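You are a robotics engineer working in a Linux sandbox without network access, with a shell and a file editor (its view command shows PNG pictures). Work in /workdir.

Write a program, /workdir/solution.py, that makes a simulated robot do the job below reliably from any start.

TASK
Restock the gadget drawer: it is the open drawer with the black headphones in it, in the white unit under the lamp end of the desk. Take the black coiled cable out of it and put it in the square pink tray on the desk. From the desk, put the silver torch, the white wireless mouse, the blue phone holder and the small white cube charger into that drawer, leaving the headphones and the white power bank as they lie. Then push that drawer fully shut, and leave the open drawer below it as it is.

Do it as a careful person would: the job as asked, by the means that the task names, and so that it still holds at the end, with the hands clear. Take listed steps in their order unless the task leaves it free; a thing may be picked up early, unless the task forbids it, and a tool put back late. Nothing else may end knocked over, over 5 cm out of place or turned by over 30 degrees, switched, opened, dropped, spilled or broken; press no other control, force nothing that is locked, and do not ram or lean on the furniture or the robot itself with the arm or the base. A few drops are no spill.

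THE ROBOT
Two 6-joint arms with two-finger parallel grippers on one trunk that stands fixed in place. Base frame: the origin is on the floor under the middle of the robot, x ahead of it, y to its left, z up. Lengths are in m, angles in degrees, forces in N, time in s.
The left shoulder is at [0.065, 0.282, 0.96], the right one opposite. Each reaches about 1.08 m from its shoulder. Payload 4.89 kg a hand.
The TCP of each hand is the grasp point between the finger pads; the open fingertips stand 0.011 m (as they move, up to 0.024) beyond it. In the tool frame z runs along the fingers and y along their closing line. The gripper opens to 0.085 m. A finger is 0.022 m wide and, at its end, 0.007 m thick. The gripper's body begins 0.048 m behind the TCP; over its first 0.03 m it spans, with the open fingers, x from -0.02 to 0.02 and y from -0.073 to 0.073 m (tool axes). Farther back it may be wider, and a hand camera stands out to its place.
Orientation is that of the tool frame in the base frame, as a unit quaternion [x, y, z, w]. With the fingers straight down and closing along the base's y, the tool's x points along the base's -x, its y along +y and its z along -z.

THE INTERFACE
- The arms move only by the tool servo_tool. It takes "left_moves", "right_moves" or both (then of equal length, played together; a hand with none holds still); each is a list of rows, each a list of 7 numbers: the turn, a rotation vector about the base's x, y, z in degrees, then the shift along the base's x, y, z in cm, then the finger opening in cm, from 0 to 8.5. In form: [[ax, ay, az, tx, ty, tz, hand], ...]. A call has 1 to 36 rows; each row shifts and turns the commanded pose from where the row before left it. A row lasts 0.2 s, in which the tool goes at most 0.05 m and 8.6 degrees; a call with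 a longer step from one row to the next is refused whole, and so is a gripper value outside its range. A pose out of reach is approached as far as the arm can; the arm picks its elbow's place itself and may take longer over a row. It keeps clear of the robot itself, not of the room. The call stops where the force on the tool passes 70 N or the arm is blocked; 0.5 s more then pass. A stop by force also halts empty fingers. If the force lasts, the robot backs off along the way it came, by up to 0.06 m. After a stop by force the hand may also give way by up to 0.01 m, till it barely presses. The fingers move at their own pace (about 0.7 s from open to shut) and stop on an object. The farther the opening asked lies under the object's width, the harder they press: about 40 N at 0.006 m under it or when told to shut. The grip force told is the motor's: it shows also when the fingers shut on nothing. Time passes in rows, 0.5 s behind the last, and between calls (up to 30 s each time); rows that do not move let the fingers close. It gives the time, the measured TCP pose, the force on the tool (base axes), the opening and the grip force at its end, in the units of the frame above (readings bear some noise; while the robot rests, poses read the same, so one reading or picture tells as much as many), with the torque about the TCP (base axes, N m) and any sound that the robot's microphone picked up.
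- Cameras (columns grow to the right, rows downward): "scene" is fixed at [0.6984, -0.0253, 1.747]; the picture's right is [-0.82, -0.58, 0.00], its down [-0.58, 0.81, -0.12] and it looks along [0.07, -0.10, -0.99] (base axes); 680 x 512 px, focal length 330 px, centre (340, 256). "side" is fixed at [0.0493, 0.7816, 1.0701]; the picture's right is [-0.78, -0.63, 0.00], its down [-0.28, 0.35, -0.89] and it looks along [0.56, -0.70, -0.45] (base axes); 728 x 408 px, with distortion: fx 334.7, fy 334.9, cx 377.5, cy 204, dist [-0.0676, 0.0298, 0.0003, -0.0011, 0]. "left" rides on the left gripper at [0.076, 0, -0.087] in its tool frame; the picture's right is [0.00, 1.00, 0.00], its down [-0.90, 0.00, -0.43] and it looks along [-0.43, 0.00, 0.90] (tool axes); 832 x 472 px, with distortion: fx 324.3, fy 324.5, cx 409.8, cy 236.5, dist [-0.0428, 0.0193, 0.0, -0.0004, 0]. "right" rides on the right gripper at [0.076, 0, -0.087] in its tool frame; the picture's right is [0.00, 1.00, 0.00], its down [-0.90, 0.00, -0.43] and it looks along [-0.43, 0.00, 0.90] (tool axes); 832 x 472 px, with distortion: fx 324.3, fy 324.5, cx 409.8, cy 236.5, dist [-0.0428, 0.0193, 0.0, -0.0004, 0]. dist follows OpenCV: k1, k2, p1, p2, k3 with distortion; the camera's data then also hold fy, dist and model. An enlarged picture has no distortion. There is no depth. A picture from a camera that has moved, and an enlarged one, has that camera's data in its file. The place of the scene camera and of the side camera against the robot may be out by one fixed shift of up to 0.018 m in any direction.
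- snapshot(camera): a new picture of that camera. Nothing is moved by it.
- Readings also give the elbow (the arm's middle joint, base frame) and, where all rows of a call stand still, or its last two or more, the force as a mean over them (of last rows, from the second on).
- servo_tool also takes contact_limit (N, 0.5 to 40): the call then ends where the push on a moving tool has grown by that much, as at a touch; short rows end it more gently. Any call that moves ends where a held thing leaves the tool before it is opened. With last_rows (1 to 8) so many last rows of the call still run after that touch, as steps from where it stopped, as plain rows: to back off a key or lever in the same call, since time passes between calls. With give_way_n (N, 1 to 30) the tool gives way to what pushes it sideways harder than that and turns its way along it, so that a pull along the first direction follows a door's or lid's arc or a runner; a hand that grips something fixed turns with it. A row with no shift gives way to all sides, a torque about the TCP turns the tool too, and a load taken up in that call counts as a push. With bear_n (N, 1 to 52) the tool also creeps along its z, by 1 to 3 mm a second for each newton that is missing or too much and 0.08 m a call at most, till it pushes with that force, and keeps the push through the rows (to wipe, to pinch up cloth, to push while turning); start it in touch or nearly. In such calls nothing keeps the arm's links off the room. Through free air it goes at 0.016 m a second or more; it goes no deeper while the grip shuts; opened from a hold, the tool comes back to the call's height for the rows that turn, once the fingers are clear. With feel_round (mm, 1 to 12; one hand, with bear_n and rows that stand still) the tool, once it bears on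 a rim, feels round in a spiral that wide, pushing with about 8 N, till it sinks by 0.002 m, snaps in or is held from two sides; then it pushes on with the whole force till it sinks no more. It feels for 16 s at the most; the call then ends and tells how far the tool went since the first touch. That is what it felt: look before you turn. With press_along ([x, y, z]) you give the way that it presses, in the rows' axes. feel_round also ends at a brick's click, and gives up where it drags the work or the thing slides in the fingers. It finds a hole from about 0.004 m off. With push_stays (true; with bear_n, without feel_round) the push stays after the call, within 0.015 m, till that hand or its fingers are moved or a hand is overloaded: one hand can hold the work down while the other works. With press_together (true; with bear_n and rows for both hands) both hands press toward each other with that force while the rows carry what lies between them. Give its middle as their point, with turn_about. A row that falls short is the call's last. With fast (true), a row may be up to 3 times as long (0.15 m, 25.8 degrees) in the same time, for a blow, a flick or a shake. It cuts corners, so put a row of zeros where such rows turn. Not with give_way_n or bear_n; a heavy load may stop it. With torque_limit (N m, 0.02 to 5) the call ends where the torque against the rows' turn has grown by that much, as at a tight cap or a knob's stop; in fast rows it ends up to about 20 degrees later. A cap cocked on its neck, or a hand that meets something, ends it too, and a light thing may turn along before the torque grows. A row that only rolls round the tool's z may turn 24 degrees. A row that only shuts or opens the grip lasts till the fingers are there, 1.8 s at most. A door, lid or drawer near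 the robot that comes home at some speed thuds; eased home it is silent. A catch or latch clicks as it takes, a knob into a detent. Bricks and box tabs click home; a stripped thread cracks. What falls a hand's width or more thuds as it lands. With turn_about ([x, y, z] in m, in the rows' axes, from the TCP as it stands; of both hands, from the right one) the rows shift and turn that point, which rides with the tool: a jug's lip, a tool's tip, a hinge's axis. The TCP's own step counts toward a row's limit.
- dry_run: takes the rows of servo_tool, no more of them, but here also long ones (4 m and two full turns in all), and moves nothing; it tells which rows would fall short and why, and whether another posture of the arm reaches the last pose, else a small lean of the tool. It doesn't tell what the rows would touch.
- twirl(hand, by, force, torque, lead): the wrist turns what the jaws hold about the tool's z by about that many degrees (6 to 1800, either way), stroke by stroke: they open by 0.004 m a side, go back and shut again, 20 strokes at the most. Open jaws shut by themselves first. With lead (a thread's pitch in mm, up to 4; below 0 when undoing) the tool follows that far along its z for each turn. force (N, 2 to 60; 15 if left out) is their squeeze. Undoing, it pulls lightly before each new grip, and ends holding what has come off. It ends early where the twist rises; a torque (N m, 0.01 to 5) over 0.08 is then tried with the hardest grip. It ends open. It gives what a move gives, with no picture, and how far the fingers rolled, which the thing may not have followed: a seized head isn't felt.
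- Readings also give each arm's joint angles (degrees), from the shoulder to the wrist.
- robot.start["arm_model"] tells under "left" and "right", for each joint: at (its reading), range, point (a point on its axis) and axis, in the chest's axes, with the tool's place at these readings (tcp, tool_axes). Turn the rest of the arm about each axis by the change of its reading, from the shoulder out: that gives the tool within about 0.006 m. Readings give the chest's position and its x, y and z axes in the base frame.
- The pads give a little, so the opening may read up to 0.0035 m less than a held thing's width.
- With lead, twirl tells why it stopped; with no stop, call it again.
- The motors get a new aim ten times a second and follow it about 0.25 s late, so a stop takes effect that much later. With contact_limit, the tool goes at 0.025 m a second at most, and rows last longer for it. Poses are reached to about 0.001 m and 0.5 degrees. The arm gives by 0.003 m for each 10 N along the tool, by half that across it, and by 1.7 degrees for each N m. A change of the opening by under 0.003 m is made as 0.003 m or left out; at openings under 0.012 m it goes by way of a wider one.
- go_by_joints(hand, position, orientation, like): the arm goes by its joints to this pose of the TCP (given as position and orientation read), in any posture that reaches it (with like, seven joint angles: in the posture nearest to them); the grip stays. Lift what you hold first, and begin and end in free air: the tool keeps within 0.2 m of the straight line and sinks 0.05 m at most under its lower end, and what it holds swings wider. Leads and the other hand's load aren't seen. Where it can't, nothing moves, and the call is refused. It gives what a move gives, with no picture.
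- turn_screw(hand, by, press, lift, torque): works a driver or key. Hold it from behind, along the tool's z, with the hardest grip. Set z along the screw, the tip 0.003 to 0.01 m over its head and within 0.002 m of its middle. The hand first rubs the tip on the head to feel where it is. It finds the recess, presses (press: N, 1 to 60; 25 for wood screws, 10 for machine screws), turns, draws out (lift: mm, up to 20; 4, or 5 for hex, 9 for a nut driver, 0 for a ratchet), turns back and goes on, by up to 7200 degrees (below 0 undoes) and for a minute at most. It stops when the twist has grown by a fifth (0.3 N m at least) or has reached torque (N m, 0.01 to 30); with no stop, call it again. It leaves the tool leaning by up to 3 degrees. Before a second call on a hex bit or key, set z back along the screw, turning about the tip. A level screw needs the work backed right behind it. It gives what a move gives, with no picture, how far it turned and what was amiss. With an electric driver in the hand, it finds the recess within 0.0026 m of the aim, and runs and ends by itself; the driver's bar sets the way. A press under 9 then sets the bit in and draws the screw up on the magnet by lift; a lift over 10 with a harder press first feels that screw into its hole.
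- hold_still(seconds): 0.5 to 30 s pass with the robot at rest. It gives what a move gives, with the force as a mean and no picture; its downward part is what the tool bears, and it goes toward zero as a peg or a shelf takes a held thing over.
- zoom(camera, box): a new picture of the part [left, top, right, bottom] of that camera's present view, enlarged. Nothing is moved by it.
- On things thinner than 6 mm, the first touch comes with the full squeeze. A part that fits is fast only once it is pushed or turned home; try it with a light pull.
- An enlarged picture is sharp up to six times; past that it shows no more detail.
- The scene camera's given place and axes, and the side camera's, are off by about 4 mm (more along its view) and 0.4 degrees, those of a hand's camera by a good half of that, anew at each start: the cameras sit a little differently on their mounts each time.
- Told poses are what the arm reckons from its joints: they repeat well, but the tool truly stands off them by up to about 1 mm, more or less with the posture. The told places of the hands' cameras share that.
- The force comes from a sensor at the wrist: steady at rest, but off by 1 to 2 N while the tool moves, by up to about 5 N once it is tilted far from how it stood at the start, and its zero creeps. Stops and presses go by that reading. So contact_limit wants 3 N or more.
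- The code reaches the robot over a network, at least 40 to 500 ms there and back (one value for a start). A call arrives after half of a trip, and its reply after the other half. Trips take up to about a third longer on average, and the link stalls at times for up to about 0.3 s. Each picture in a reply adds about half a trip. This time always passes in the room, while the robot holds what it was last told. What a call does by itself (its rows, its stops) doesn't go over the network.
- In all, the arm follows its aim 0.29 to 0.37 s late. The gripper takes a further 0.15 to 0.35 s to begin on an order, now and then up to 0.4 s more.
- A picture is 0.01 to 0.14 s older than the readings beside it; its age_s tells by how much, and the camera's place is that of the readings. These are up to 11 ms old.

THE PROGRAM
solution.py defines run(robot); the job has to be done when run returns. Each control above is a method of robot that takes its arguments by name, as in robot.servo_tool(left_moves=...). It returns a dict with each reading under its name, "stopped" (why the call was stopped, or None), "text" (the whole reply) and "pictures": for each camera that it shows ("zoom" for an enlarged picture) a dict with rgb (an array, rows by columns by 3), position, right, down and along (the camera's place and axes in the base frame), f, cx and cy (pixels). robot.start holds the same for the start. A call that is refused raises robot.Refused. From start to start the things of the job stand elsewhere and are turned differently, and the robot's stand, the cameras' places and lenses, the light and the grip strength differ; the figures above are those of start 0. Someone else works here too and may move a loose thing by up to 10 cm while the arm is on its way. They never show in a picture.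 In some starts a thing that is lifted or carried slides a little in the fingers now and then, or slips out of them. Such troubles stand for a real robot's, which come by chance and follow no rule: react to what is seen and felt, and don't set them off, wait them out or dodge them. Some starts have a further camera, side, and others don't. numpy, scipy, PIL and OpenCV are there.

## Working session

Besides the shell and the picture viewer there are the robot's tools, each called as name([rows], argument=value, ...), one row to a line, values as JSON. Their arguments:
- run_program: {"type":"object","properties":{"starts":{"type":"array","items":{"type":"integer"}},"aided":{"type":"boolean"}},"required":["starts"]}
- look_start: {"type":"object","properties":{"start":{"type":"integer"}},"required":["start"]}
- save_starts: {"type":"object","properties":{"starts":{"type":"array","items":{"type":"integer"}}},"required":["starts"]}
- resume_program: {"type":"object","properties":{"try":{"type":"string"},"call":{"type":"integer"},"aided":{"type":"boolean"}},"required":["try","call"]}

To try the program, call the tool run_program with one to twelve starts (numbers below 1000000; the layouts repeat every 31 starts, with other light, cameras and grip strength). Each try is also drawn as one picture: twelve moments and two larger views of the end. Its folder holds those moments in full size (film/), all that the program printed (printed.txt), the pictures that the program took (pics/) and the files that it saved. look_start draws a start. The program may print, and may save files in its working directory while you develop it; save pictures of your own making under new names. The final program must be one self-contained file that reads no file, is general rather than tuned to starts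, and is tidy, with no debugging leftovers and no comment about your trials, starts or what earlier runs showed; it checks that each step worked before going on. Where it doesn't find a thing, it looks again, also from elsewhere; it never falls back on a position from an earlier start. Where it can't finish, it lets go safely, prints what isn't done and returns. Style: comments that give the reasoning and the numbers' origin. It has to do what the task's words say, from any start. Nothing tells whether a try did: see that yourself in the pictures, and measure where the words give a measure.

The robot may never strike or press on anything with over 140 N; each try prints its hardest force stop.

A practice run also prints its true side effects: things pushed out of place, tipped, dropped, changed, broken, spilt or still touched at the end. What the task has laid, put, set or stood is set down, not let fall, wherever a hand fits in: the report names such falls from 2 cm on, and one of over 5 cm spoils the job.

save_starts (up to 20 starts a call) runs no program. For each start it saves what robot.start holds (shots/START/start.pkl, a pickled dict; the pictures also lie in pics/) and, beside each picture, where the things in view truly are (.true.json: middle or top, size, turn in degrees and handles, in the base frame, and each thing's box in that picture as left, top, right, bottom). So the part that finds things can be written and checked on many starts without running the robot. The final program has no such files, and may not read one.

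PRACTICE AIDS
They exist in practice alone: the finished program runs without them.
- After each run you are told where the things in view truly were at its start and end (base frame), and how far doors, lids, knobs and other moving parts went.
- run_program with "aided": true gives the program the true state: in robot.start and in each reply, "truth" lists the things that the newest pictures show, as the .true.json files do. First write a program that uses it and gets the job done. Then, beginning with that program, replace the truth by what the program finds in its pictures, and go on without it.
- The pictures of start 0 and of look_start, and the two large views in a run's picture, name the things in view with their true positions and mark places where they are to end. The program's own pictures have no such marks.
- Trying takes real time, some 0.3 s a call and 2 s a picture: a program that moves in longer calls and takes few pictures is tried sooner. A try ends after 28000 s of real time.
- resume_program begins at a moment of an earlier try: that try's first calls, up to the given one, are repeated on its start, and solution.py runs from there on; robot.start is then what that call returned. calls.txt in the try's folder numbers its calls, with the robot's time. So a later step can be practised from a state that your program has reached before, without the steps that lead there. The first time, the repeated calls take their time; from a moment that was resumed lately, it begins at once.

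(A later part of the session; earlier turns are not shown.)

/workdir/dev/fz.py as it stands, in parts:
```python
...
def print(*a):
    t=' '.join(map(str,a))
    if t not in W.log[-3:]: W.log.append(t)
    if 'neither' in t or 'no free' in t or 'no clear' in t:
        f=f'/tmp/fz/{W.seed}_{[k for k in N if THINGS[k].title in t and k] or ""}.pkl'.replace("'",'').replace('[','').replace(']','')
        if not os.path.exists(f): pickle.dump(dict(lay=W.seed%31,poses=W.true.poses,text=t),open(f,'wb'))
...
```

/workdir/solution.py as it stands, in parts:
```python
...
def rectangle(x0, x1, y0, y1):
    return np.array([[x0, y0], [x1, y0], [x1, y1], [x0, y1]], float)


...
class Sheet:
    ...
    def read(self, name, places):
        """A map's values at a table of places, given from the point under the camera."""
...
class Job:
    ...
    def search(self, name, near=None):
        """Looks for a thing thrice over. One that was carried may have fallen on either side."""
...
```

```bash
cd /workdir && cat dev/p4_job.py
```

```text
# ----------------------------------------------------------------------------------------------
# The job
# ----------------------------------------------------------------------------------------------
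TOUCH = 4.0                   # N: over the 1 to 2 N that the wrist sensor is off by in motion
BEAR = 6.0                    # N on top of a thing to drag it: several times the weight of any
ATTEMPTS = 10                 # for each thing; a relay, a slip or a moved thing each use up one
LOOK_Z = 1.02                 # the fingertips then pass over the bottle, the tallest thing
CARRYING = 0.028              # a row's step with a load: 0.14 m/s, so that nothing swings
FEELING = 0.004               # and where a touch is expected: 0.02 m/s, so that it stops in time
PUSH_Z = 0.385                # the fingertips then meet the drawer's front under its grip notch
SHUT = 0.008                  # a smaller gap is within what the desk's edge may be misjudged by
SQUEEZE = 0.013               # asked under a thing's width: twice what gives the full grip force


class Job:
    def __init__(self, robot):
        self.link = Link(robot)
        self.left, self.right = self.arms = Arm("left", self.link), Arm("right", self.link)
        self.room = Room()
        self.eyes = Eyes(self.link, self.room)
        self.failed_grasps = []
        self.carried = set()
        self.drawer_shut = False

    # Moving ---------------------------------------------------------------------------------
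    def travel(self, arm, goal):
        path = route(arm, self.room, self.room.heights(), arm.stance, goal, accept=arm.can_follow)
        if path is None:
            raise Stuck(f"the {arm.name} hand has no clear way")
        self.move(arm, path[1:])

    def move(self, arm, path, held=None, step=STRIDE):
        done = arm.follow(path, step)
        self.check_grip(arm, held)
        if not done:
            raise Stuck(f"the {arm.name} hand was stopped on its way")

    def check_grip(self, arm, held):
        if held and not arm.grips():
            raise Slipped(f"the {THINGS[held.name].title} slipped out of the fingers")

    def back_off(self, arm, by):
        """Along the fingers, which keeps in sight what they leave; if that is tight, upward."""
        stances = np.array([backed(arm.stance, by), raised(arm.stance, by), arm.stance])
        cost, room = arm.room(self.room.heights(), stances, arm.opening)
        self.move(arm, [stances[np.argmax(cost + tightness(room) < np.inf)]])

    def park(self, arm):
        """Up beside its own shoulder, out of the other arm's way and of everything else."""
        goal = np.array([0.45, 1.3 * arm.shoulder[1], 1.0, 0, 0, 0])
        if np.linalg.norm(arm.stance[:3] - goal[:3]) > 0.01:
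            self.travel(arm, goal)

    def make_room_for(self, arm):
        self.park(self.right if arm is self.left else self.left)

    # Looking --------------------------------------------------------------------------------
    def views_from(self, arm, stances):
        """Pictures from those of the stances that the hand can get to."""
        self.make_room_for(arm)
        arm.opening = WIDE_OPEN
        views = []
        for stance in stances:
            try:
                self.travel(arm, arm.within_reach(stance))
            except Stuck:
                continue
            views.append(self.eyes.look(arm))
        return views

    def find_furniture(self):
        """From high over where the robot faces, so no knowledge of the room is needed."""
        views = []
        for x, y, pitch in [(0.6, 0.25, -22), (0.68, 0.25, 0), (0.62, 0.1, -10), (0.62, 0.4, -10)]:
            self.move(self.left, [np.array([x, y, LOOK_Z, 0, pitch, 0])])
            views.append(self.eyes.look(self.left))
            if len(views) > 1 and self.eyes.find_furniture(views):
                return
        raise Stuck("the desk and its open drawer were not found")

    def over_desk(self, x, y, pitch):
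        return np.r_[to_world(self.room.desk, [x, y]), LOOK_Z, self.room.desk[3], pitch, 0]

    def at_drawer(self, x, z, pitch, y=0.0):
        return np.r_[to_world(self.room.drawer, [x, y]), z, self.room.drawer[3], pitch, 0]

    def survey_desk(self, names, turn=0):
        """Six overlapping pictures, at a slant: from straight above, the desk glares.

        Each further turn of a search looks from other places.
        """
        ahead, pitch = [(0.05, 15), (0.12, 5), (-0.02, 25)][turn]
        views = []
        for arm, places in ((self.left, (0.05, -0.17, -0.38)), (self.right, (-0.3, -0.55, -0.77))):
            views += self.views_from(arm, [self.over_desk(ahead, y, pitch) for y in places])
        if views:
            self.follow_leads(self.eyes.survey_desk(views, names))
            self.eyes.mark_clutter(views)

    def survey_drawer(self, names, turn=0):
        """One picture that holds all of the drawer, and a nearer one of its front half."""
        side = (0, 0.06, -0.06)[turn]
        views = self.views_from(self.left, [self.at_drawer(0.24, 0.72, -22, side),
                                            self.at_drawer(0.22, 0.55, -15, side)])
        if views:
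            self.follow_leads(self.eyes.survey_drawer(views, names))

    def follow_leads(self, leads):
        """What lies far off or behind the tray is hard to make out, so a close look decides."""
        for name, lead in leads:
            for arm, stance in lookouts(self.arms, lead, self.room.heights()):
                if name in self.room.poses or any(self.eyes.inspect(name, view, lead)
                                                  for view in self.views_from(arm, [stance])):
                    break

    def search(self, name, near=None):
        """Looks for a thing thrice over. One that was carried may have fallen on either side."""
        surveys = [self.survey_desk, self.survey_drawer]
        if name not in self.carried:
            surveys = [surveys[name == CABLE]]
        elif near is not None and to_local(self.room.desk, near)[0] < 0:
            surveys.reverse()
        for turn in range(3):
            for survey in surveys:
                if name not in self.room.poses:
                    survey({name}, turn)
            if name in self.room.poses:
                return
            self.eyes.misses.append(name)
        raise Lost(f"the {THINGS[name].title} was not found")

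    # Taking and laying ----------------------------------------------------------------------
    def targets(self, arm, name, world):
        """Only the left arm reaches into the drawer; the right one lays things where it can."""
        if arm is self.left:
            return home_poses(name, self.room, world)
        return relay_poses(name, self.room, world, self.right, self.left)

    def carry_plans(self, name, world):
        """Arms and grasps with which the thing can be taken, carried and laid, the best first."""
        pose, options = self.room.poses[name], []
        # A relay is one more chance to drop the thing, and a second relay seldom gains anything.
        for arm, extra in ((self.left, 0.0), (self.right, 5.0 + 15 * (name in self.room.set_down))):
            if not options or options[0][0] > extra:
                targets = self.targets(arm, name, self.room.heights(name))
                options += [(cost + extra + self.distrust(grasp), arm, grasp, target)
                            for cost, grasp, target in transfers(arm, name, pose, targets, world)]
                options.sort(key=lambda option: option[0])
        for _, arm, grasp, target in options:
            gains = np.linalg.norm((target - pose)[:3]) > 0.01 or abs(wrap(target - pose)[3]) > 10
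            if gains and route(arm, self.room, world, raised(grasp.stance, 0.05),
                               raised(grasp.stances_for(target), ABOVE), grasp):
                yield arm, grasp

    def plan(self, name):
        """The arm and the grasp with which the thing is best carried off or, boxed in, dragged."""
        def cost(plan):
            return plan[1].cost + self.distrust(plan[1])

        # Most clutter is flatter than it is taken to be, and the fingers come down by touch.
        for clutter in (True, False):
            world = self.room.heights(name, clutter)
            plans = list(itertools.islice(self.carry_plans(name, world), 1))
            if THINGS[name].perch and (not plans or cost(plans[0]) > DRAG):
                plans += [(arm, drag) for arm in self.arms
                          for drag in drags(arm, name, self.room.poses[name], self.room, world)]
            if plans:
                return min(plans, key=cost)
        raise Stuck(f"neither arm can take the {THINGS[name].title} where it lies")

    def distrust(self, grasp):
        """A grasp is noted as failed before it is tried, and struck off when it has worked."""
        return 4.0 * sum(np.linalg.norm(stance[:3] - grasp.stance[:3]) < 0.012
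                         and abs(wrap(stance - grasp.stance)[3:]).sum() < 20
                         for stance in self.failed_grasps)

    def approach(self, name):
        """Brings a hand just over the thing, planning anew as long as it is seen elsewhere."""
        arm, grasp = self.plan(name)
        for _ in range(5):
            self.failed_grasps.append(grasp.stance)
            self.make_room_for(arm)
            arm.opening = WIDE_OPEN
            self.travel(arm, backed(grasp.stance, HOVER))
            self.look_again(arm, name)
            self.failed_grasps.pop()
            came, (arm, grasp) = arm, self.plan(name)
            change = abs(arm.unwound(backed(grasp.stance, HOVER)) - came.stance)
            if arm is came and change[:3].max() < 0.04 and change[3:].max() < 20:
                # A last look from just over it shows whether it has been moved meanwhile.
                arm.opening = grasp.opening
                self.move(arm, [backed(grasp.stance, THINGS[name].height + 0.02)], step=0.03)
                if self.eyes.still_there(name, self.eyes.look(arm)):
                    return arm, grasp
                self.move(arm, [backed(grasp.stance, HOVER)])
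        raise Stuck(f"the {THINGS[name].title} is not seen twice in one place")

    def look_again(self, arm, name):
        self.eyes.update(name, self.eyes.look(arm))
        if name not in self.room.poses:
            raise Stuck(f"the {THINGS[name].title} is not where it was")

    def drag(self, arm, perch):
        """Slides a thing along under the fingertips: their rubber grips it better than the desk."""
        self.failed_grasps.append(perch.stance)
        arm.follow([backed(perch.stance, -0.01)], FEELING, contact_limit=TOUCH)
        if abs(arm.stance[2] - perch.stance[2]) > 0.008:
            raise Stuck(f"the fingers did not come to rest on the {THINGS[perch.name].title}")
        arm.follow([arm.stance], bear_n=BEAR)
        perch.stance = arm.stance
        arm.follow([perch.stances_for(perch.drag_to)], FEELING, bear_n=BEAR)
        self.move(arm, [backed(arm.stance, 0.02)], step=0.01)
        self.room.poses[perch.name] = perch.drag_to
        arm.opening = WIDE_OPEN
        self.back_off(arm, HOVER - 0.02)
        self.look_again(arm, perch.name)

    def take(self, arm, grasp):
        name = grasp.name
        self.failed_grasps.append(grasp.stance)
        arm.follow([grasp.stance], FEELING, contact_limit=TOUCH)
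        if np.linalg.norm(arm.stance[:3] - grasp.stance[:3]) > 0.005:
            raise Stuck(f"the fingers met something on their way to the {THINGS[name].title}")
        arm.set_opening(grasp.width - SQUEEZE)
        # The pads give by up to 3.5 mm, and a thing gripped a little askew is a little wider.
        if not -0.006 < arm.reading("gripper_width") - grasp.width < 0.005:
            self.eyes.forget(name, mistaken=not arm.grips())
            raise Stuck(f"the fingers did not close on the {THINGS[name].title} as they should")
        self.failed_grasps.pop()
        self.carried.add(name)
        grasp.stance = arm.stance
        self.eyes.forget(name)
        clear = lifted(arm, grasp, self.room.heights())
        self.move(arm, [clear, raised(clear, 0.024)], grasp, step=0.015)

    def lay(self, arm, held):
        """Sets the held thing down by touch; where it meets something too high, tries beside."""
        blocked, heights, looked = [], [], False
        for _ in range(10):
            world = self.room.heights()
            poses, cost = self.targets(arm, held.name, world)
            for pose in blocked:
                distance = np.linalg.norm(poses[:, :2] - pose[:2], axis=1)
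                cost = cost + 6 * (distance < (0.005 if held.name == CABLE else 0.025))
            turn = abs(wrap(held.stances_for(poses)[:, 3] - arm.stance[3]))
            cost = placings(arm, held, (poses, cost + looked * np.minimum(turn / 30, 1.5)), world)
            if not np.isfinite(cost).any():
                break
            target = poses[cost.argmin()]
            stance = held.stances_for(target)
            above = raised(stance, ABOVE)
            change = abs(arm.unwound(above) - arm.stance)
            if not looked or change[:3].max() > 0.04 or change[3:].max() > 20:
                path = route(arm, self.room, world, arm.stance, above, held, arm.can_follow)
                if path is None:
                    blocked.append(target)
                else:
                    self.move(arm, path[1:], held, CARRYING)
                    self.eyes.update_held(held, arm.stance, self.eyes.look(arm))
                    looked = True
                continue
            self.move(arm, [above, raised(stance, 0.04)], held, step=0.02)
            arm.follow([raised(stance, -0.006)], FEELING, contact_limit=TOUCH)
            self.check_grip(arm, held)
            # An early touch is an obstacle, or the thing has slid down in the fingers. It has slid
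            # if no obstacle is that low, or if it touched equally early in another place.
            early = arm.stance[2] - stance[2]
            as_before = any(abs(early - other) < 0.002 for other in heights)
            if early < (0.022 if as_before else 0.013):
                self.release(arm, held, target)
                return
            self.move(arm, [above], held, step=0.02)
            blocked.append(target)
            heights.append(early)
            looked = False
        raise Stuck(f"no free place was found for the {THINGS[held.name].title}")

    def release(self, arm, held, target):
        """Opens, rises straight out of the thing, and looks whether it lies where it should."""
        arm.set_opening(arm.reading("gripper_width") + RELEASE)
        self.room.poses[held.name] = target
        self.room.set_down.add(held.name)
        self.move(arm, [raised(arm.stance, 0.05)], step=0.015)
        self.back_off(arm, HOVER - 0.04)
        self.eyes.confirm(held.name, self.eyes.look(arm))

    def let_go(self):
        """Leaves both hands empty and clear; what one still holds is set down under it."""
        for arm in self.arms:
            if arm.grips():
                floor = DESK_Z if to_local(self.room.desk, arm.stance)[0] > 0 else DRAWER_Z
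                arm.follow([raised(arm.stance, floor + 0.02 - arm.stance[2])], FEELING,
                           contact_limit=TOUCH)
                arm.set_opening(arm.reading("gripper_width") + RELEASE)
            height = arm.stance[2] - (DESK_Z if arm.stance[2] > DESK_Z else DRAWER_Z)
            if height < 0.1:
                arm.follow([raised(arm.stance, 0.11 - height)], 0.02)

    def is_placed(self, name):
        return self.room.is_home(name) and name in self.room.set_down

    def bring(self, name):
        """Sets a thing down in its place. One that has merely fallen there is taken up again.

        It is sought before it is given up, too, so that nothing gets laid on top of it.
        """
        near, troubles = None, collections.Counter()
        for attempt in itertools.count():
            arm = None
            try:
                self.search(name, near)
                if name == CABLE:
                    self.search(TRAY)
                hopeless = attempt >= ATTEMPTS or max(troubles.values(), default=0) > 3
                if self.is_placed(name) or hopeless:
                    return
                near = self.room.poses[name]
                arm, grasp = self.approach(name)
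                if grasp.drag_to is None:
                    self.take(arm, grasp)
                    self.lay(arm, grasp)
                else:
                    self.drag(arm, grasp)
            except Stuck as trouble:
                print(f"Trouble: {trouble}")
                near = near if arm is None else arm.stance
                self.let_go()
                if isinstance(trouble, Lost) or attempt >= ATTEMPTS:
                    return
                if isinstance(trouble, Slipped):
                    self.eyes.fallen.add(name)
                else:
                    troubles[str(trouble)] += 1
                self.eyes.forget(name)

    # Shutting the drawer --------------------------------------------------------------------
    def get_before_drawer(self, arm):
        """Brings the shut fingers down between the robot and the drawer's front.

        The wrist has to stay off the robot's own plate, so the hand comes down leaning back.
        """
        at, world = self.at_drawer, self.room.heights()
        for gap, y, pitch in itertools.product((0.05, 0.04, 0.03), (0, -0.13, -0.19),
                                               (-15, -30, -40)):
            path = [arm.stance, at(0.08, 0.49, pitch, y), at(-gap, 0.47, pitch, y),
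                    at(-gap, 0.41, pitch, y), at(-gap - 0.005, PUSH_Z, pitch / 2, y),
                    at(-gap, PUSH_Z, 0)]
            if arm.room(world, sampled(path, 0.004), 0.0)[1].min() > 0.006 and arm.can_follow(path):
                self.move(arm, path[1:], step=0.03)
                return
        raise Stuck("the hand cannot get in front of the drawer")

    def shut_drawer(self):
        arm, at = self.left, self.at_drawer
        shut = to_local(self.room.drawer, self.room.desk)[0] + OVERHANG      # where its face ends
        self.make_room_for(arm)
        arm.opening = 0.0
        self.travel(arm, at(min(0.15, shut - 0.17), 0.53, -15))
        self.get_before_drawer(arm)
        # The side of the fingers pushes until the wrist nears the desk; then the hand leans and
        # their tips do. These stand so far ahead of the TCP:
        side, tips = 0.011, 0.025
        tips_z = PUSH_Z - 0.025
        self.move(arm, [at(0.0, PUSH_Z, 0)], step=FEELING)
        self.move(arm, [at(shut - 0.15 - side, PUSH_Z, 0)], step=0.01)
        self.move(arm, [at(shut - 0.20, PUSH_Z, 0), at(shut - 0.20, tips_z, 45)], step=0.02)
        self.move(arm, [at(shut - 0.165, tips_z, 45)], step=0.005)
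        # Eased home at 6 mm/s, and pressed harder, up to the 40 N that a drawer may take, only if
        # it is felt or seen to stop short of the unit's face.
        for push in (15, 30, 40):
            self.move(arm, [at(shut - tips - 0.03, tips_z, 45)], step=0.01)
            arm.follow([at(shut - tips + 0.02, tips_z, 45)], 0.0012, contact_limit=push)
            felt = shut - tips - to_local(self.room.drawer, arm.stance)[0]
            self.move(arm, [at(shut - 0.16, 0.40, 45), at(shut - 0.19, 0.56, 0)], step=0.03)
            self.drawer_shut = max(felt, self.eyes.drawer_gap(self.eyes.look(arm))) < SHUT
            if self.drawer_shut:
                return
            self.move(arm, [at(shut - 0.16, 0.40, 45)], step=0.03)

    # All of it ------------------------------------------------------------------------------
    def work(self):
        room = self.room
        self.find_furniture()
        for turn in range(2):
            for survey, names in ((self.survey_desk, {TRAY, MUG, BOTTLE, *GADGETS}),
                                  (self.survey_drawer, {CABLE, HEADPHONES, POWER_BANK})):
                if names - set(room.poses):
                    survey(names - set(room.poses), turn)
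        self.bring(CABLE)
        if not room.is_home(CABLE):
            raise Stuck("the cable has to be in the tray before the drawer is filled")
        for name in GADGETS:
            self.bring(name)
        # A thing that was in the way may be gone by now, and one laid down may have been moved.
        if room.is_home(CABLE):
            y = to_local(room.desk, room.poses[TRAY])[1]
            for view in self.views_from(self.left, [self.over_desk(0.05, y, 15)]):
                self.eyes.confirm(CABLE, view)
        for name in (CABLE, *GADGETS):
            self.bring(name)
        if all(room.is_home(name) for name in (CABLE, *GADGETS)):
            self.shut_drawer()

    def withdraw(self):
        if self.room.desk is not None:
            self.let_go()
            for arm in self.arms:
                self.park(arm)

    def undone(self):
        steps = []
        for name in (CABLE, *GADGETS):
            title, place = THINGS[name].title, "pink tray" if name == CABLE else "drawer"
            if not self.room.is_home(name):
                steps.append(f"the {title} is not in the {place}")
            elif not self.is_placed(name):
                steps.append(f"the {title} fell into the {place} and was not laid anew")
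        return steps + ["the drawer is not shut"] * (not self.drawer_shut)


def run(robot):
    job = Job(robot)
    for step in (job.work, job.withdraw):
        try:
            step()
        except (Stuck, robot.Refused) as trouble:
            print(f"Giving up: {trouble}")
    undone = job.undone()
    print("Not done: " + "; ".join(undone) if undone else "The drawer is restocked and shut.")
```

```bash
cd /workdir && ls runs | sed 's/_start.*//' | sort | uniq -c | tr '\n' ';'; echo; ls runs/044_start308; cat dev/sum3.py; cat dev/aid.py | head -120; cat dev/t41.py
```

```text
      1 003;      1 004;      1 005;      1 006;      1 007;      1 008;      1 009;      4 010;     10 011;      9 012;      2 013;      8 014;      6 015;      1 016;     12 017;      8 018;     10 019;      4 020;     10 021;     12 022;      1 023;      4 024;     12 025;     12 026;     12 027;     10 028;     10 029;     12 030;     12 031;     12 040;     12 041;     12 042;     12 043;     12 044;
calls.txt
film
film.png
pics
printed.txt
solution.py
import sys,glob,re,numpy as np
for r in sorted(glob.glob(f'/workdir/runs/{sys.argv[1]}*')):
    try: T=open(r+'/trace.txt').read().split('\n')
    except: print(r,'no trace'); continue
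    out=[]
    for l in T:
        m=re.search(r'err \[(.*)\]',l); e=np.array(m.group(1).split(),float) if m else np.zeros(4)
        odd=('REJECTED' in l or 'False' in l or l.startswith(('Trouble','Giving','Not')) or 'refresh' in l and abs(e).max()>4 or (abs(e)>[4.5,4.5,2,6]).any() and ' mug ' not in l
             or l.startswith('   [') and 'thud' not in l or 'thud' in l and not re.search(r', 0\.3[56]\d*\]',l))
        m=re.search(r'early (\S+)',l)
        if m and abs(float(m.group(1)))>.011: odd=True
        m=re.search(r' w (\S+) cost (\S+) gripw (\S+)',l)
        if m and (abs(float(m.group(1))-float(m.group(3)))>.0035 or float(m.group(2))>6): odd=True
        if ' approach ' in l and 'DRAG' not in l: odd=False
        if 'DRAG' in l: odd=True
        if odd: out.append('   '+re.sub(r'\s+',' ',l)[:150])
    print(r.split('/')[-1],T[-2:][0][:60]); print('\n'.join(out)) if out else 0


# ============================ dev only: logging and truth ============================
import pickle as _pk, sys as _sys
_print = print; _trace_file = open('trace.txt', 'w'); _servo_file = open('servo.txt', 'w')
def print(*a):
    _print(*a, file=_trace_file, flush=True)
    t = ' '.join(map(str, a))
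    if not t.startswith(('[', ' ', 'drawer')): _print(t)
np.set_printoptions(suppress=True, linewidth=200, precision=4)
_N = {CABLE:'coiled cable',TORCH:'torch',MOUSE:'white wireless mouse',HOLDER:'blue phone holder',CHARGER:'small white charger',TRAY:'pink tray',MUG:'mug',BOTTLE:'water bottle',HEADPHONES:'headphones',POWER_BANK:'power bank'}
def _things(reply):
    t = reply.get('truth')
    if t is None: return {}
    t = t['things'] if isinstance(t, dict) else t
    return {x['name']: x for x in t if 'centre' in x}
def _pose(T, name):
    t = T.get(_N[name])
    if t is None: return None
    yaw = t['yaw'] + {TRAY: 90, POWER_BANK: 90, HEADPHONES: 90}.get(name, 0)
    z = t['foot_top_z'][0]
    for s in (DRAWER_Z, DESK_Z, DESK_Z + TRAY_FLOOR):
        if abs(z - s) < 0.0021: z = s
    return np.array([*t['centre'][:2], z, yaw], float)

class _Robot:
    """counts calls, keeps the last snapshot's truth"""
    def __init__(s, robot):
        s._r, s.start, s.Refused, s.n, s.last = robot, robot.start, robot.Refused, 0, None
    def __getattr__(s, k):
        f = getattr(s._r, k)
        def call(**a):
            s.n += 1
            r = f(**a); s.last = r
            if k == 'servo_tool':
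                h = 'left' if 'left_moves' in a else 'right'
                _print(s.n, r['clock'], h, r[h+'_position'], 'F', r[h+'_force'], 'w', r[h+'_gripper_width'], r[h+'_gripper_force'], 'ask', round(a[h+'_moves'][-1][6], 1), 'rows', len(a[h+'_moves']), (r['stopped'] or '')[:70], file=_servo_file, flush=True)
            if k == 'servo_tool' and (r['stopped'] and 'as much as was asked' not in r['stopped'] or 'heard' in r['text'] or 'out of reach' in r['text']):
                h = 'left' if 'left_moves' in a else 'right'
                print(f'   [{s.n}] t={r["clock"]} {h} at', r[h+'_position'], 'F', r[h+'_force'], 'w', r[h+'_gripper_width'], '|', str(r['stopped'])[:95], [l for l in r['text'].split('\n') if 'heard' in l or 'out of reach' in l])
            if k == 'dry_run' and 'fall short' in r['text']: print(f'   [{s.n}] dry:', r['text'][:200].replace('\n', ' '))
            return r
        return call

_LOG = []
_look0 = Eyes.look
def _look(self, arm):
    view = _look0(self, arm); held = _sys._getframe(1).f_locals.get('held') if _sys._getframe(1).f_code.co_name == 'lay' else None
    rb = self.link.robot
    view.T = _things(rb.last)
    f = _sys._getframe(1); chain = []
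    while f and len(chain) < 3:
        chain.append(f.f_code.co_name); f = f.f_back
    names = [v for v in (_sys._getframe(1).f_locals.get('name'), getattr(_sys._getframe(1).f_locals.get('held'), 'name', None)) if v]
    _LOG.append(dict(n=rb.n, arm=arm.name, chain=chain, name=names[0] if names else None, truth=view.T, stance=arm.stance, width=arm.reading('gripper_width'),
        held=None if held is None else dict(name=held.name, pose=held.pose.copy(), stance=held.stance.copy(), width=held.width),
        state={k: v for k, v in self.link.state.items() if k not in ('pictures', 'truth', 'text', 'arm_model')},
        poses={k: v.copy() for k, v in self.room.poses.items()}, drawer=self.room.drawer, desk=self.room.desk))
    return view
Eyes.look = _look

def _trace(cls, name, show=lambda r: ''):
    f = getattr(cls, name)
    def g(self, *a, **k):
        r = f(self, *a, **k)
        print(f'[{self.link.robot.n}] t={self.link.state["clock"]} {name}', *[x for x in a if isinstance(x, str)], show(r))
        return r
    setattr(cls, name, g)
_g = lambda r: f'{r[0].name} stance {r[1].stance[:3].round(3)} {r[1].stance[3:].round()} open {r[1].opening:.3f} w {r[1].width} cost {r[1].cost:.1f} gripw {r[0].reading("gripper_width")}' + ('' if r[1].drag_to is None else f' DRAG {(r[1].drag_to - r[1].pose)[:2].round(3)}')
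_trace(Job, 'approach', _g); _trace(Job, 'shut_drawer'); _trace(Job, 'drag')
_take0 = Job.take
def _take(self, arm, grasp):
    _take0(self, arm, grasp)
    print(f'[{self.link.robot.n}] t={self.link.state["clock"]} take {grasp.name}', _g((arm, grasp)))
Job.take = _take


_note0 = Eyes.note
def _note(self, name, pose, rating, margin=0.0):
    if _AID and margin and _sys._getframe(1).f_code.co_name == 'survey': margin = 9
    ok = _note0(self, name, pose, rating, margin)
    T = {}
    for l in _LOG[-6:]: T.update(l['truth'])
    p = _pose(T, name)
    print('      note', _sys._getframe(1).f_code.co_name, name, None if pose is None else pose.round(3), f'{rating:.2f}', 'ok' if ok else 'REJECTED',
          *([] if p is None or pose is None else ['err', np.r_[(pose - p)[:3] * 1000, wrap(pose[3] - p[3], LOOKS[name].period)].round(1)]))
    return ok
Eyes.note = _note
_trace(Eyes, 'still_there', str); _trace(Eyes, 'drawer_gap', str); _trace(Eyes, 'find_furniture', str)
_rel0 = Job.release
def _rel(self, arm, held, target):
    print('      release', held.name, target.round(3), 'early', round(arm.stance[2] - held.stances_for(target)[2], 4))
    return _rel0(self, arm, held, target)
Job.release = _rel

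_run0 = run
def run(robot):
    try:
        _run0(_Robot(robot))
    finally:
        _pk.dump(_LOG, open('log.pkl', 'wb'))
import sys,glob,pickle,time
exec(open('/workdir/dev/t_plan.py').read().split("def play")[0])
NN={**N,HEADPHONES:'headphones',POWER_BANK:'power bank'}
cases=[('028_start0',136),('028_start3',110),('028_start4',143),('028_start5',122),('028_start6',118),('028_start9',156),('029_start0',127),('029_start12',127),('029_start13',126),('029_start14',106),('029_start15',127),('029_start3',137),('029_start4',126),('029_start5',106),('029_start6',118),('029_start9',130),('027_start114',126)]
def case(r,n):
    L=pickle.load(open(f'/workdir/runs/{r}/log.pkl','rb')); e=[e for e in L if e['n']==n][0]; s=int(r.split('start')[1])%31
    job=make(s); room=job.room; room.drawer,room.desk=e['drawer'],e['desk']; room.poses=dict(e['poses'])
    for k in (MOUSE,TORCH,HEADPHONES,POWER_BANK):
        t=e['truth'].get(NN[k])
        if t and t['centre'][2]<.5: room.poses[k]=np.array([*t['centre'][:2],DRAWER_Z,t['yaw']+90*(k in(HEADPHONES,POWER_BANK))],float)
    job.eyes.fallen.add(MOUSE); job.carried.add(MOUSE)
    return job
def c204():
    job=make(204%31); room=job.room; d=room.drawer
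    room.poses[MOUSE]=np.array([.596,.107,DRAWER_Z,-47]); room.poses[TORCH]=np.array([.47,.267,DRAWER_Z,0]); room.poses[POWER_BANK]=np.array([.465,.118,DRAWER_Z,3]); room.poses.pop(CABLE)
    job.eyes.fallen.add(MOUSE); job.carried.add(MOUSE)
    return job
def jobs():
    for r,n in cases: yield r,case(r,n)
    yield '204',c204()
if __name__=='__main__':
  for r,job in jobs():
    room=job.room; p=room.poses[MOUSE]; t=time.process_time()
    loc=lambda p:np.r_[to_local(room.drawer,p),p[3]].round(3)
    try:
        arm,g=job.plan(MOUSE); out=f'{arm.name} {g.stance[3:].round()} open {g.opening:.3f} cost {g.cost:.1f}'+('' if g.drag_to is None else f' DRAG to {loc(g.drag_to)}')
    except Stuck as e: out='STUCK'
    print(r,loc(p),'hp',loc(room.poses[HEADPHONES]),'pb',loc(room.poses[POWER_BANK]),'|',out,'%.1fs'%(time.process_time()-t))
```

```bash
cd /workdir && cat dev/p2c.py
```

```text
# ----------------------------------------------------------------------------------------------
# Finding things
# ----------------------------------------------------------------------------------------------
STEP = 0.004                  # of the rough search; the soft maps forgive half of it
MOVED = 0.12                  # how far round its last place a thing is sought: 10 cm and a margin
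SURE = 0.12                   # likeness over the least that it takes to see a thing in a new place
LEAD = 0.45                   # share of the least likeness that, from afar, is worth a closer look
FURNITURE_LEAST = 0.3         # the likeness asked of the drawer's walls and of the desk's edge
DRAWER_SIZE = 0.25            # how far the lines that show the drawer reach from its origin
# The plainest things come first: what they explain is not taken for a white thing later.
ON_DESK = (TRAY, MUG, BOTTLE, HOLDER, MOUSE, CABLE, TORCH, CHARGER)
IN_DRAWER = (HEADPHONES, POWER_BANK, CABLE, HOLDER, MOUSE, TORCH, CHARGER)
NOT_BARE = ("dark", "gaudy", "rose", "blue", "green", "busy")     # maps that the desk is low in


def size_of(name):
    return np.linalg.norm(THINGS[name].outline, axis=1).max()


def sheets_round(views, pose, reach, soft=False):
    """Sheets of the surface round a pose, from those views that are near enough to count."""
    distances = [np.linalg.norm(view.position - pose[:3]) for view in views]
    return [Sheet(view, pose[2], pose[:2] - reach, pose[:2] + reach, soft)
            for view, distance in zip(views, distances) if distance < 1.6 * min(distances)]


def places_within(frame, ranges, centre=(0, 0), reach=np.inf):
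    """The places of a rough search in the ranges of a frame, or only those near a centre."""
    low, high = np.transpose(ranges)
    centre = np.clip(centre, low, high)
    bounds = zip(np.maximum(low, centre - reach), np.minimum(high, centre + reach))
    return to_world(frame, grid(*(np.arange(first, last, STEP) for first, last in bounds)))


def rough_finds(name, looks, sheets, places, doubt):
    """Rough poses of a thing, sought in every turn at those places that hint at it."""
    colour, side, least = looks.hint
    promise = 0
    for sheet in sheets:
        zoom = sheet.altitude / (sheet.altitude - THINGS[name].height / 2)
        hint = sheet.mean_near(colour, side, (as_complex(places) - sheet.nadir) * zoom)
        promise += sheet.vote(as_complex(places)) * (hint - least)
    places = places[promise > 0]
    if not len(places):
        return []
    # From one turn to the next the thing's ends go 9 mm, about two steps of the search.
    count = 1 + int(np.radians(looks.period) * size_of(name) / 0.009)
    poses = np.empty((len(places), count, 4), np.float32)
    poses[..., :2], poses[..., 2] = places[:, None], sheets[0].z
    poses[..., 3] = np.linspace(0, looks.period, count, endpoint=False)
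    return rough_fits(looks.parts, sheets, poses.reshape(-1, 4), size_of(name), looks.period,
                      doubt=doubt)


def apart(name, pose, other):
    """The farthest that a point of the thing lies from where it would in the other pose."""
    turn = np.radians(wrap(pose[3] - other[3], LOOKS[name].period))
    return np.linalg.norm(pose[:3] - other[:3]) + abs(turn) * size_of(name)


class Eyes:
    """Takes pictures, and keeps the room up to date with them."""

    def __init__(self, link, room):
        self.link, self.room = link, room
        self.cameras = {}
        self.fallen = set()       # names of things that have slipped out of the fingers
        self.misses = []          # names of things that were sought in vain
        self.mistakes = []        # (name, pose) where a thing turned out not to be

    def look(self, arm):
        picture = self.link.robot.snapshot(camera=arm.name)["pictures"][arm.name]
        camera = self.cameras.setdefault(arm.name, Camera(picture))
        opening = arm.reading("gripper_width")
        if opening > WIDE_OPEN - 0.002:
            camera.calibrate(picture)
        return View(camera, picture, opening)

    # The furniture --------------------------------------------------------------------------
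    def find_furniture(self, views):
        """Seeks an open drawer anywhere in the left arm's reach, then the desk's edge behind it."""
        area = WALL_Z, (0.05, -0.3), (0.9, 0.8)
        poses = grid(np.arange(0.15, 0.6, 0.005), np.arange(-0.05, 0.55, 0.005), [DRAWER_Z],
                     np.arange(-12, 12.1, 1.5))
        sheets = [Sheet(view, *area, soft=True) for view in views]
        rough = rough_fits(DRAWER_LOOKS, sheets, poses, DRAWER_SIZE, most=12)
        sheets = [Sheet(view, *area) for view in views]
        drawer, rating = max((refined(DRAWER_LOOKS, sheets, pose, DRAWER_SIZE) for pose in rough),
                             key=lambda fit: fit[1])
        # The drawer's runners are 0.42 long. The desk's edge is read to its right, over the floor.
        poses = np.array([np.r_[to_world(drawer, [x, 0]), DESK_Z, drawer[3]]
                          for x in np.arange(0.2, 0.5, 0.001)])
        sheets = sheets_round(views, poses[len(poses) // 2] - [0, 0.4, 0, 0], 0.35)
        ratings = likeness(DESK_LOOKS, sheets, poses)
        if min(rating, ratings.max()) < FURNITURE_LEAST:
            return False
        self.room.drawer, self.room.desk = drawer, poses[ratings.argmax()]
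        return True

    def drawer_gap(self, view):
        """How far the lower edge of the drawer's front is seen to stand out from the unit."""
        gaps = np.arange(-0.02, 0.3, 0.001)
        poses = np.array([np.r_[to_world(self.room.desk, [OVERHANG - gap, 0]), self.room.drawer[2:]]
                          for gap in gaps])
        sheets = sheets_round([view], poses[150], DRAWER_SIZE)
        return gaps[likeness(FRONT_FOOT_LOOKS, sheets, poses).argmax()]

    # One thing ------------------------------------------------------------------------------
    def has_tumbled(self, name, z):
        """Only the fall into the drawer is long enough to throw a thing over, or onto others."""
        return name in self.fallen and z < DESK_Z

    def faces(self, name, z):
        """The ways in which a thing may appear on the surface of that height."""
        if self.has_tumbled(name, z) and name in UPTURNED_LOOKS:
            return [LOOKS[name], UPTURNED_LOOKS[name]]
        return [LOOKS[name]]

    def doubt(self, name, z):
        """Rates poses down that reach into other things, proved wrong, or are far from the last.

        The first alone rules a pose out, unless the thing has tumbled and is seen nowhere else; the
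        others only decide between fits that are about equal.
        """
        last = self.room.poses.get(name)
        world = self.room.heights(name, clutter=False)
        outline = along_outline(THINGS[name].outline, 0.02)
        points = np.vstack([0.85 * outline, 0.4 * outline[::2]])
        overlap = 0.25 if self.has_tumbled(name, z) and name in self.misses else 0.6

        def rate(poses):
            under = world.height[world.cells(to_world(poses[:, None], points))]
            total = overlap * (abs(under - poses[:, 2:3]) > 0.006).mean(1)
            if last is not None:
                total += 0.08 * (np.linalg.norm(poses[:, :3] - last[:3], axis=1) > 0.025)
            for thing, pose in self.mistakes:
                if thing == name:
                    total += 0.15 * (np.linalg.norm(poses[:, :3] - pose[:3], axis=1) < 0.02)
            return total

        return rate

    def fit_near(self, name, views, pose):
        """The fit of a thing nearest to a pose, and its likeness."""
        sheets = sheets_round(views, pose, size_of(name) + 0.05 + min(THINGS[name].height, 0.1))
        return max((refined(looks.parts, sheets, pose, size_of(name))
                    for looks in self.faces(name, pose[2])), key=lambda fit: fit[1])

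    def find(self, name, views, sheets, places):
        """The likeliest poses of a thing at any of the places, with their likeness, best first."""
        z = sheets[0].z
        doubt, fits = self.doubt(name, z), []
        for looks in self.faces(name, z):
            for rough in rough_finds(name, looks, sheets, places, doubt):
                rough[2] = z if name == TRAY else self.room.floor_at(rough)
                pose, rating = self.fit_near(name, views, rough)
                fits.append((pose, rating - doubt(pose[None])[0]))
        return sorted(fits, key=lambda fit: -fit[1]) or [(None, 0.0)]

    def find_near(self, name, view, pose):
        frame, *ranges = self.room.surface(pose[2])
        places = places_within(frame, ranges, to_local(frame, pose), MOVED)
        sheets = sheets_round([view], np.r_[pose[:2], frame[2]], MOVED + 0.13, soft=True)
        return self.find(name, [view], sheets, places)[0]

    def fit_at(self, name, view, pose):
        """The fit nearest to a pose, its likeness, and the share of the thing that is in sight."""
        outline = at_height(to_world(pose, THINGS[name].outline), pose[2] + THINGS[name].height / 2)
        in_sight, _ = view.masks_at(view.project(outline[None]))
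        return (*self.fit_near(name, [view], pose), in_sight.mean())

    def least(self, name):
        """The likeness asked of a thing. Each time that it is missed, a little less will do."""
        return LOOKS[name].least - 0.04 * min(self.misses.count(name), 3)

    def note(self, name, pose, rating, margin=0.0):
        """Believes a fit if it is good enough, and says whether it was."""
        good = rating >= self.least(name) + margin
        if good:
            self.room.poses[name] = pose
        return good

    def forget(self, name, mistaken=False):
        pose = self.room.poses.pop(name, None)
        self.room.set_down.discard(name)
        if mistaken and pose is not None:
            self.mistakes.append((name, pose))

    def update(self, name, view):
        """Finds a thing anew in a close picture. It may have been moved since the last one.

        A burnt-out picture counts only if it surely shows the thing; else the fingers will tell.
        """
        pose = self.room.poses[name]
        burnt = view.is_burnt_at(pose)
        if not self.note(name, *self.find_near(name, view, pose), SURE * burnt) and not burnt:
            self.forget(name)
        self.refresh(view, name)

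    def inspect(self, name, view, lead):
        """Decides from a close picture whether a lead is the thing. False if it cannot tell."""
        pose, rating = self.find_near(name, view, lead)
        if not self.note(name, pose, rating, SURE):
            if rating >= self.least(name) or view.is_burnt_at(lead):
                return False
            self.mistakes.append((name, lead))
        return True

    def still_there(self, name, view):
        """For a picture from just over the thing, in which the fingers hide some of it."""
        pose = self.room.poses[name]
        fit, rating, _ = self.fit_at(name, view, pose)
        if view.is_burnt_at(pose) and rating < self.least(name) + SURE:
            return True
        return rating > 0.8 * self.least(name) and apart(name, fit, pose) < 0.01

    def confirm(self, name, view):
        """Looks at a thing that was set down.

        The torch and the charger can vanish in the glare of the white floor, and anything can in
        a burnt-out picture. Such a thing was felt to touch down, so it counts as lying there
        unless it is seen elsewhere.
        """
        self.refresh(view, name)
        pose = self.room.poses[name]
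        fit, rating = self.fit_near(name, [view], pose)
        other, better = self.find_near(name, view, pose)
        if better > max(rating, self.least(name)) + SURE:
            fit, rating = other, better
        may_vanish = name in (TORCH, CHARGER) or view.is_burnt_at(pose)
        if not self.note(name, fit, rating) and not may_vanish:
            self.forget(name)

    def update_held(self, held, stance, view):
        """The cable turns a little in the fingers, and has little room to spare in the tray."""
        pose = held.pose_at(stance)
        if held.name == CABLE:
            # It can only turn about the pinch; without that limit one plug passes for the other.
            play = np.arange(-2, 3) * 0.001
            slips = grid(play, play, [0], np.arange(-18, 19), [0], [0])
            poses = held.pose_at(stance + slips)
            ratings = likeness(LOOKS[CABLE].parts, sheets_round([view], pose, 0.13), poses)
            held.pose, held.stance = poses[np.argmax(ratings - 0.0003 * slips[:, 3] ** 2)], stance
        view.hide(held.name, pose)
        self.refresh(view)

    # All things -----------------------------------------------------------------------------
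    def refresh(self, view, skip=None):
        """Notes which of the things close under the camera have clearly been moved."""
        for name, pose in list(self.room.poses.items()):
            offset = view.position - pose[:3]
            if name in (skip, MUG, BOTTLE) or not np.hypot(*offset[:2]) / 1.2 < offset[2] < 0.45:
                continue
            fit, rating, in_sight = self.fit_at(name, view, pose)
            if in_sight < 0.6:
                continue
            if rating < LOOKS[name].least + SURE:
                other, better = self.find_near(name, view, pose)
                if better > rating + 2 * SURE:
                    fit, rating = other, better
            # A slanted or partial view is less exact than the one that placed the thing.
            if apart(name, fit, pose) > max(0.012 if in_sight > 0.9 else 0.03, size_of(name) / 5):
                self.note(name, fit, rating, SURE)

    def survey(self, views, names, z):
        """Seeks things all over a surface. Returns leads to those that are not surely seen."""
        frame, *ranges = self.room.surface(z)
        places = places_within(frame, ranges)
        sheets = [Sheet(view, z, places.min(0) - 0.08, places.max(0) + 0.14, soft=True)
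                  for view in views]
        leads = []
        for name in names:
            fits = self.find(name, views, sheets, places)
            if name in BYSTANDERS:
                self.note(name, *fits[0])
            elif not self.note(name, *fits[0], SURE):
                poses = [pose for pose, rating in fits if rating > LEAD * LOOKS[name].least]
                leads += [(name, pose) for k, pose in enumerate(poses)
                          if all(np.linalg.norm((pose - other)[:2]) > 0.06 for other in poses[:k])]
        return leads

    def survey_drawer(self, views, names):
        """These views are nearer than the first ones, so they also place the drawer better.

        The things that are to stay are always sought, as something may have fallen against them.
        """
        room, names = self.room, {*names, HEADPHONES, POWER_BANK}
        sheet = Sheet(views[0], WALL_Z, room.drawer[:2] - 0.25, room.drawer[:2] + 0.35)
        drawer, rating = refined(DRAWER_LOOKS, [sheet], room.drawer, DRAWER_SIZE)
        if rating > FURNITURE_LEAST + 0.1:
            room.drawer = drawer
        return self.survey(views, [name for name in IN_DRAWER if name in names], DRAWER_Z)

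    def survey_desk(self, views, names):
        return self.survey(views, [name for name in ON_DESK if name in names], DESK_Z)

    def mark_clutter(self, views):
        """Notes whatever else is on the desk, up to a hand's width beyond the arms' reach."""
        cells = HeightMap.ORIGIN + HeightMap.CELL * np.indices(HeightMap.SHAPE).transpose(1, 2, 0)
        x, y = np.moveaxis(to_local(self.room.desk, cells), -1, 0)
        chosen = (x > 0.012) & (x < 0.45) & (y > -1.0) & (y < 0.175)
        cells = cells[chosen]
        places = as_complex(cells)
        votes = marks = 1e-6
        for view in views:
            sheet = Sheet(view, DESK_Z, cells.min(0) - 0.03, cells.max(0) + 0.03)
            covered = np.zeros_like(sheet.seen)
            for name, pose in self.room.poses.items():
                if pose[2] >= DESK_Z:
                    sheet.cover(covered, to_world(pose, THINGS[name].outline), THINGS[name].height)
            free = np.float32(1) - cv2.dilate(covered, np.ones((15, 15)))
            odd = np.max([sheet.maps[name] for name in NOT_BARE], 0)
            sheet.keep("free", free)
            sheet.keep("odd", free * (odd - np.float32(sheet.ZERO)) / sheet.ONE)
            lifted = (places - sheet.nadir) * sheet.altitude / (sheet.altitude - 0.008)
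            votes += sheet.vote(places) * sheet.mean_near("free", 0.003, lifted)
            marks += sheet.vote(places) * sheet.mean_near("odd", 0.003, lifted)
        mask = np.zeros(HeightMap.SHAPE, np.uint8)
        mask[chosen] = marks > 0.6 * votes + 1e-5
        # Closing fills a white pen between its edges; opening drops the mere outline of a flat mat.
        for operation, width in ((cv2.MORPH_CLOSE, 11), (cv2.MORPH_OPEN, 7)):
            disc = cv2.getStructuringElement(cv2.MORPH_ELLIPSE, (width, width))
            mask = cv2.morphologyEx(mask, operation, disc)
        self.room.clutter = mask > 0
```

```bash
cd /workdir && cat > /tmp/tally.py <<'E'
import glob,re,os,collections
rows=[]
for r in sorted(glob.glob('/workdir/runs/0*')):
    n=int(r.split('/')[-1][:3])
    if n<17: continue
    try: P=open(r+'/printed.txt').read()
    except: continue
    T=open(r+'/trace.txt').read() if os.path.exists(r+'/trace.txt') else ''
    S=open(r+'/solution.py').read()
    drop='_DROP' in S
    sl=re.findall(r'the ([a-z ]+) slipped',P)
    rows.append((n,r.split('/')[-1],drop,sl,P.strip().split('\n')[-1][:90],T))
nat=[x for x in rows if not x[2]]
print('natural runs',len(nat),'with slips',sum(bool(x[3]) for x in nat), collections.Counter(s for x in nat for s in x[3]))
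for x in nat:
    if x[3]:
        T=x[5].split('\n'); where=[]
        for i,l in enumerate(T):
            if 'slipped' in l:
                th=[m for m in T[max(0,i-3):i] if 'heard' in m or 'left the' in m or '|' in m]
                m=re.search(r'(left|right) at \[(.*?)\]',th[-1]) if th else None
                where.append(m.group(1)[0]+':'+m.group(2) if m else '?')
        print(x[1],[s.split()[-1] for s in x[3]],where,x[4][:60])
print()
for x in rows:
    if x[2]: print(x[1],re.findall(r'DROP (\w+)',x[5]),x[4][:80])
E
python3 /tmp/tally.py
```

```text
natural runs 169 with slips 19 Counter({'white wireless mouse': 9, 'silver torch': 8, 'small white cube charger': 2, 'black coiled cable': 2})
017_start42 ['charger'] ['l:0.8091, 0.1419, 0.7918'] The drawer is restocked and shut.
019_start75 ['mouse'] ['r:0.8843, -0.1111, 0.815'] The drawer is restocked and shut.
021_start92 ['torch', 'mouse'] ['l:0.4681, 0.3159, 0.3456', 'r:0.8812, -0.2127, 0.8153'] The drawer is restocked and shut.
022_start77 ['mouse'] ['l:0.7525, 0.075, 0.8146'] The drawer is restocked and shut.
025_start89 ['torch'] ['r:0.8099, -0.3865, 0.7918'] The drawer is restocked and shut.
026_start100 ['mouse'] ['l:0.7986, -0.1142, 0.8153'] The drawer is restocked and shut.
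026_start103 ['mouse'] ['r:0.8254, -0.2931, 0.7847'] The drawer is restocked and shut.
026_start104 ['mouse'] ['r:0.869, -0.2305, 0.7972'] The drawer is restocked and shut.
027_start110 ['torch'] ['r:0.8846, -0.3912, 0.8146'] The drawer is restocked and shut.
027_start113 ['torch'] ['l:0.7534, 0.1004, 0.8151'] The drawer is restocked and shut.
027_start114 ['mouse'] ['l:0.5929, 0.1886, 0.815'] Not done: the white wireless mouse is not in the drawer; the
030_start119 ['cable'] ['l:0.4021, 0.2532, 0.515'] The drawer is restocked and shut.
040_start1081 ['mouse'] ['r:0.8529, -0.128, 0.8145'] The drawer is restocked and shut.
040_start1139 ['charger'] ['l:0.7368, 0.2098, 0.7911'] The drawer is restocked and shut.
041_start1041 ['torch'] ['l:0.8551, 0.0401, 0.7893'] The drawer is restocked and shut.
041_start1108 ['torch'] ['r:0.7881, -0.2704, 0.813'] The drawer is restocked and shut.
042_start204 ['mouse'] [] Not done: the white wireless mouse fell into the drawer and 
044_start308 ['cable', 'torch'] [] Not done: the silver torch fell into the drawer and was not 
044_start310 ['torch'] [] The drawer is restocked and shut.

028_start0 ['mouse', 'charger'] Not done: the white wireless mouse is not in the drawer; the drawer is not shut
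028_start1 [] The drawer is restocked and shut.
028_start11 [] The drawer is restocked and shut.
028_start2 ['torch'] Not done: the silver torch fell into the drawer and was not laid anew
028_start3 ['mouse', 'holder', 'charger'] Not done: the white wireless mouse is not in the drawer; the drawer is not shut
028_start4 ['torch', 'mouse', 'holder', 'charger'] Not done: the white wireless mouse is not in the drawer; the blue phone holder f
028_start5 ['torch', 'mouse', 'charger'] Not done: the white wireless mouse is not in the drawer; the drawer is not shut
028_start6 ['mouse', 'holder'] Not done: the white wireless mouse is not in the drawer; the blue phone holder i
028_start8 ['holder', 'charger'] Not done: the blue phone holder fell into the drawer and was not laid anew
028_start9 ['torch', 'mouse'] Not done: the white wireless mouse is not in the drawer; the drawer is not shut
029_start0 ['mouse'] The drawer is restocked and shut.
029_start12 ['mouse'] Not done: the white wireless mouse is not in the drawer; the drawer is not shut
029_start13 ['mouse'] The drawer is restocked and shut.
029_start14 ['mouse'] Not done: the white wireless mouse is not in the drawer; the drawer is not shut
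029_start15 ['mouse'] The drawer is restocked and shut.
029_start3 ['mouse'] The drawer is restocked and shut.
029_start4 ['mouse'] Not done: the white wireless mouse is not in the drawer; the drawer is not shut
029_start5 ['mouse'] Not done: the white wireless mouse fell into the drawer and was not laid anew
029_start6 ['mouse'] Not done: the white wireless mouse fell into the drawer and was not laid anew
029_start9 ['mouse'] Not done: the white wireless mouse is not in the drawer; the drawer is not shut
043_start0 ['mouse'] Not done: the white wireless mouse fell into the drawer and was not laid anew
043_start12 ['mouse'] The drawer is restocked and shut.
043_start14 ['mouse'] Not done: the white wireless mouse is not in the drawer; the drawer is not shut
043_start15 ['mouse'] The drawer is restocked and shut.
043_start21 ['mouse'] The drawer is restocked and shut.
043_start27 ['mouse'] The drawer is restocked and shut.
043_start28 [] Not done: the white wireless mouse is not in the drawer; the drawer is not shut
043_start3 ['mouse'] Not done: the white wireless mouse fell into the drawer and was not laid anew
043_start4 ['mouse'] Not done: the white wireless mouse is not in the drawer; the drawer is not shut
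043_start5 ['mouse'] Not done: the white wireless mouse fell into the drawer and was not laid anew
043_start6 ['mouse'] Not done: the white wireless mouse is not in the drawer; the drawer is not shut
043_start9 ['mouse'] Not done: the white wireless mouse is not in the drawer; the drawer is not shut
```

```bash
cd /workdir && python3 - <<'E'
from PIL import Image, ImageDraw
W,H=426,320
m=Image.new('RGB',(4*W,3*H))
for k,s in enumerate(range(300,312)):
    im=Image.open(f'runs/044_start{s}/film.png').convert('RGB').crop((54,600,586,1000)).resize((W,H))
    d=ImageDraw.Draw(im); d.rectangle((0,0,40,14),fill='black'); d.text((4,2),str(s),fill='yellow')
    m.paste(im,((k%4)*W,(k//4)*H))
m.save('/tmp/ends_044.png')
E
for s in 200 201 202 203 204 205 206 207 208 209 210 211; do echo "$s: $(grep -c . runs/042_start$s/printed.txt) $(grep -v 'neither arm' runs/042_start$s/printed.txt | tr '\n' '|')"; done
cmp solution.py runs/044_start311/solution.py && echo "solution.py is the file of run 044"
```

```text
200: 1 The drawer is restocked and shut.|
201: 1 The drawer is restocked and shut.|
202: 1 The drawer is restocked and shut.|
203: 1 The drawer is restocked and shut.|
204: 10 Trouble: the white wireless mouse slipped out of the fingers|Not done: the white wireless mouse fell into the drawer and was not laid anew|
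205: 1 The drawer is restocked and shut.|
206: 1 The drawer is restocked and shut.|
207: 1 The drawer is restocked and shut.|
208: 1 The drawer is restocked and shut.|
209: 1 The drawer is restocked and shut.|
210: 1 The drawer is restocked and shut.|
211: 2 Trouble: the fingers met something on their way to the blue phone holder|The drawer is restocked and shut.|
solution.py is the file of run 044
```

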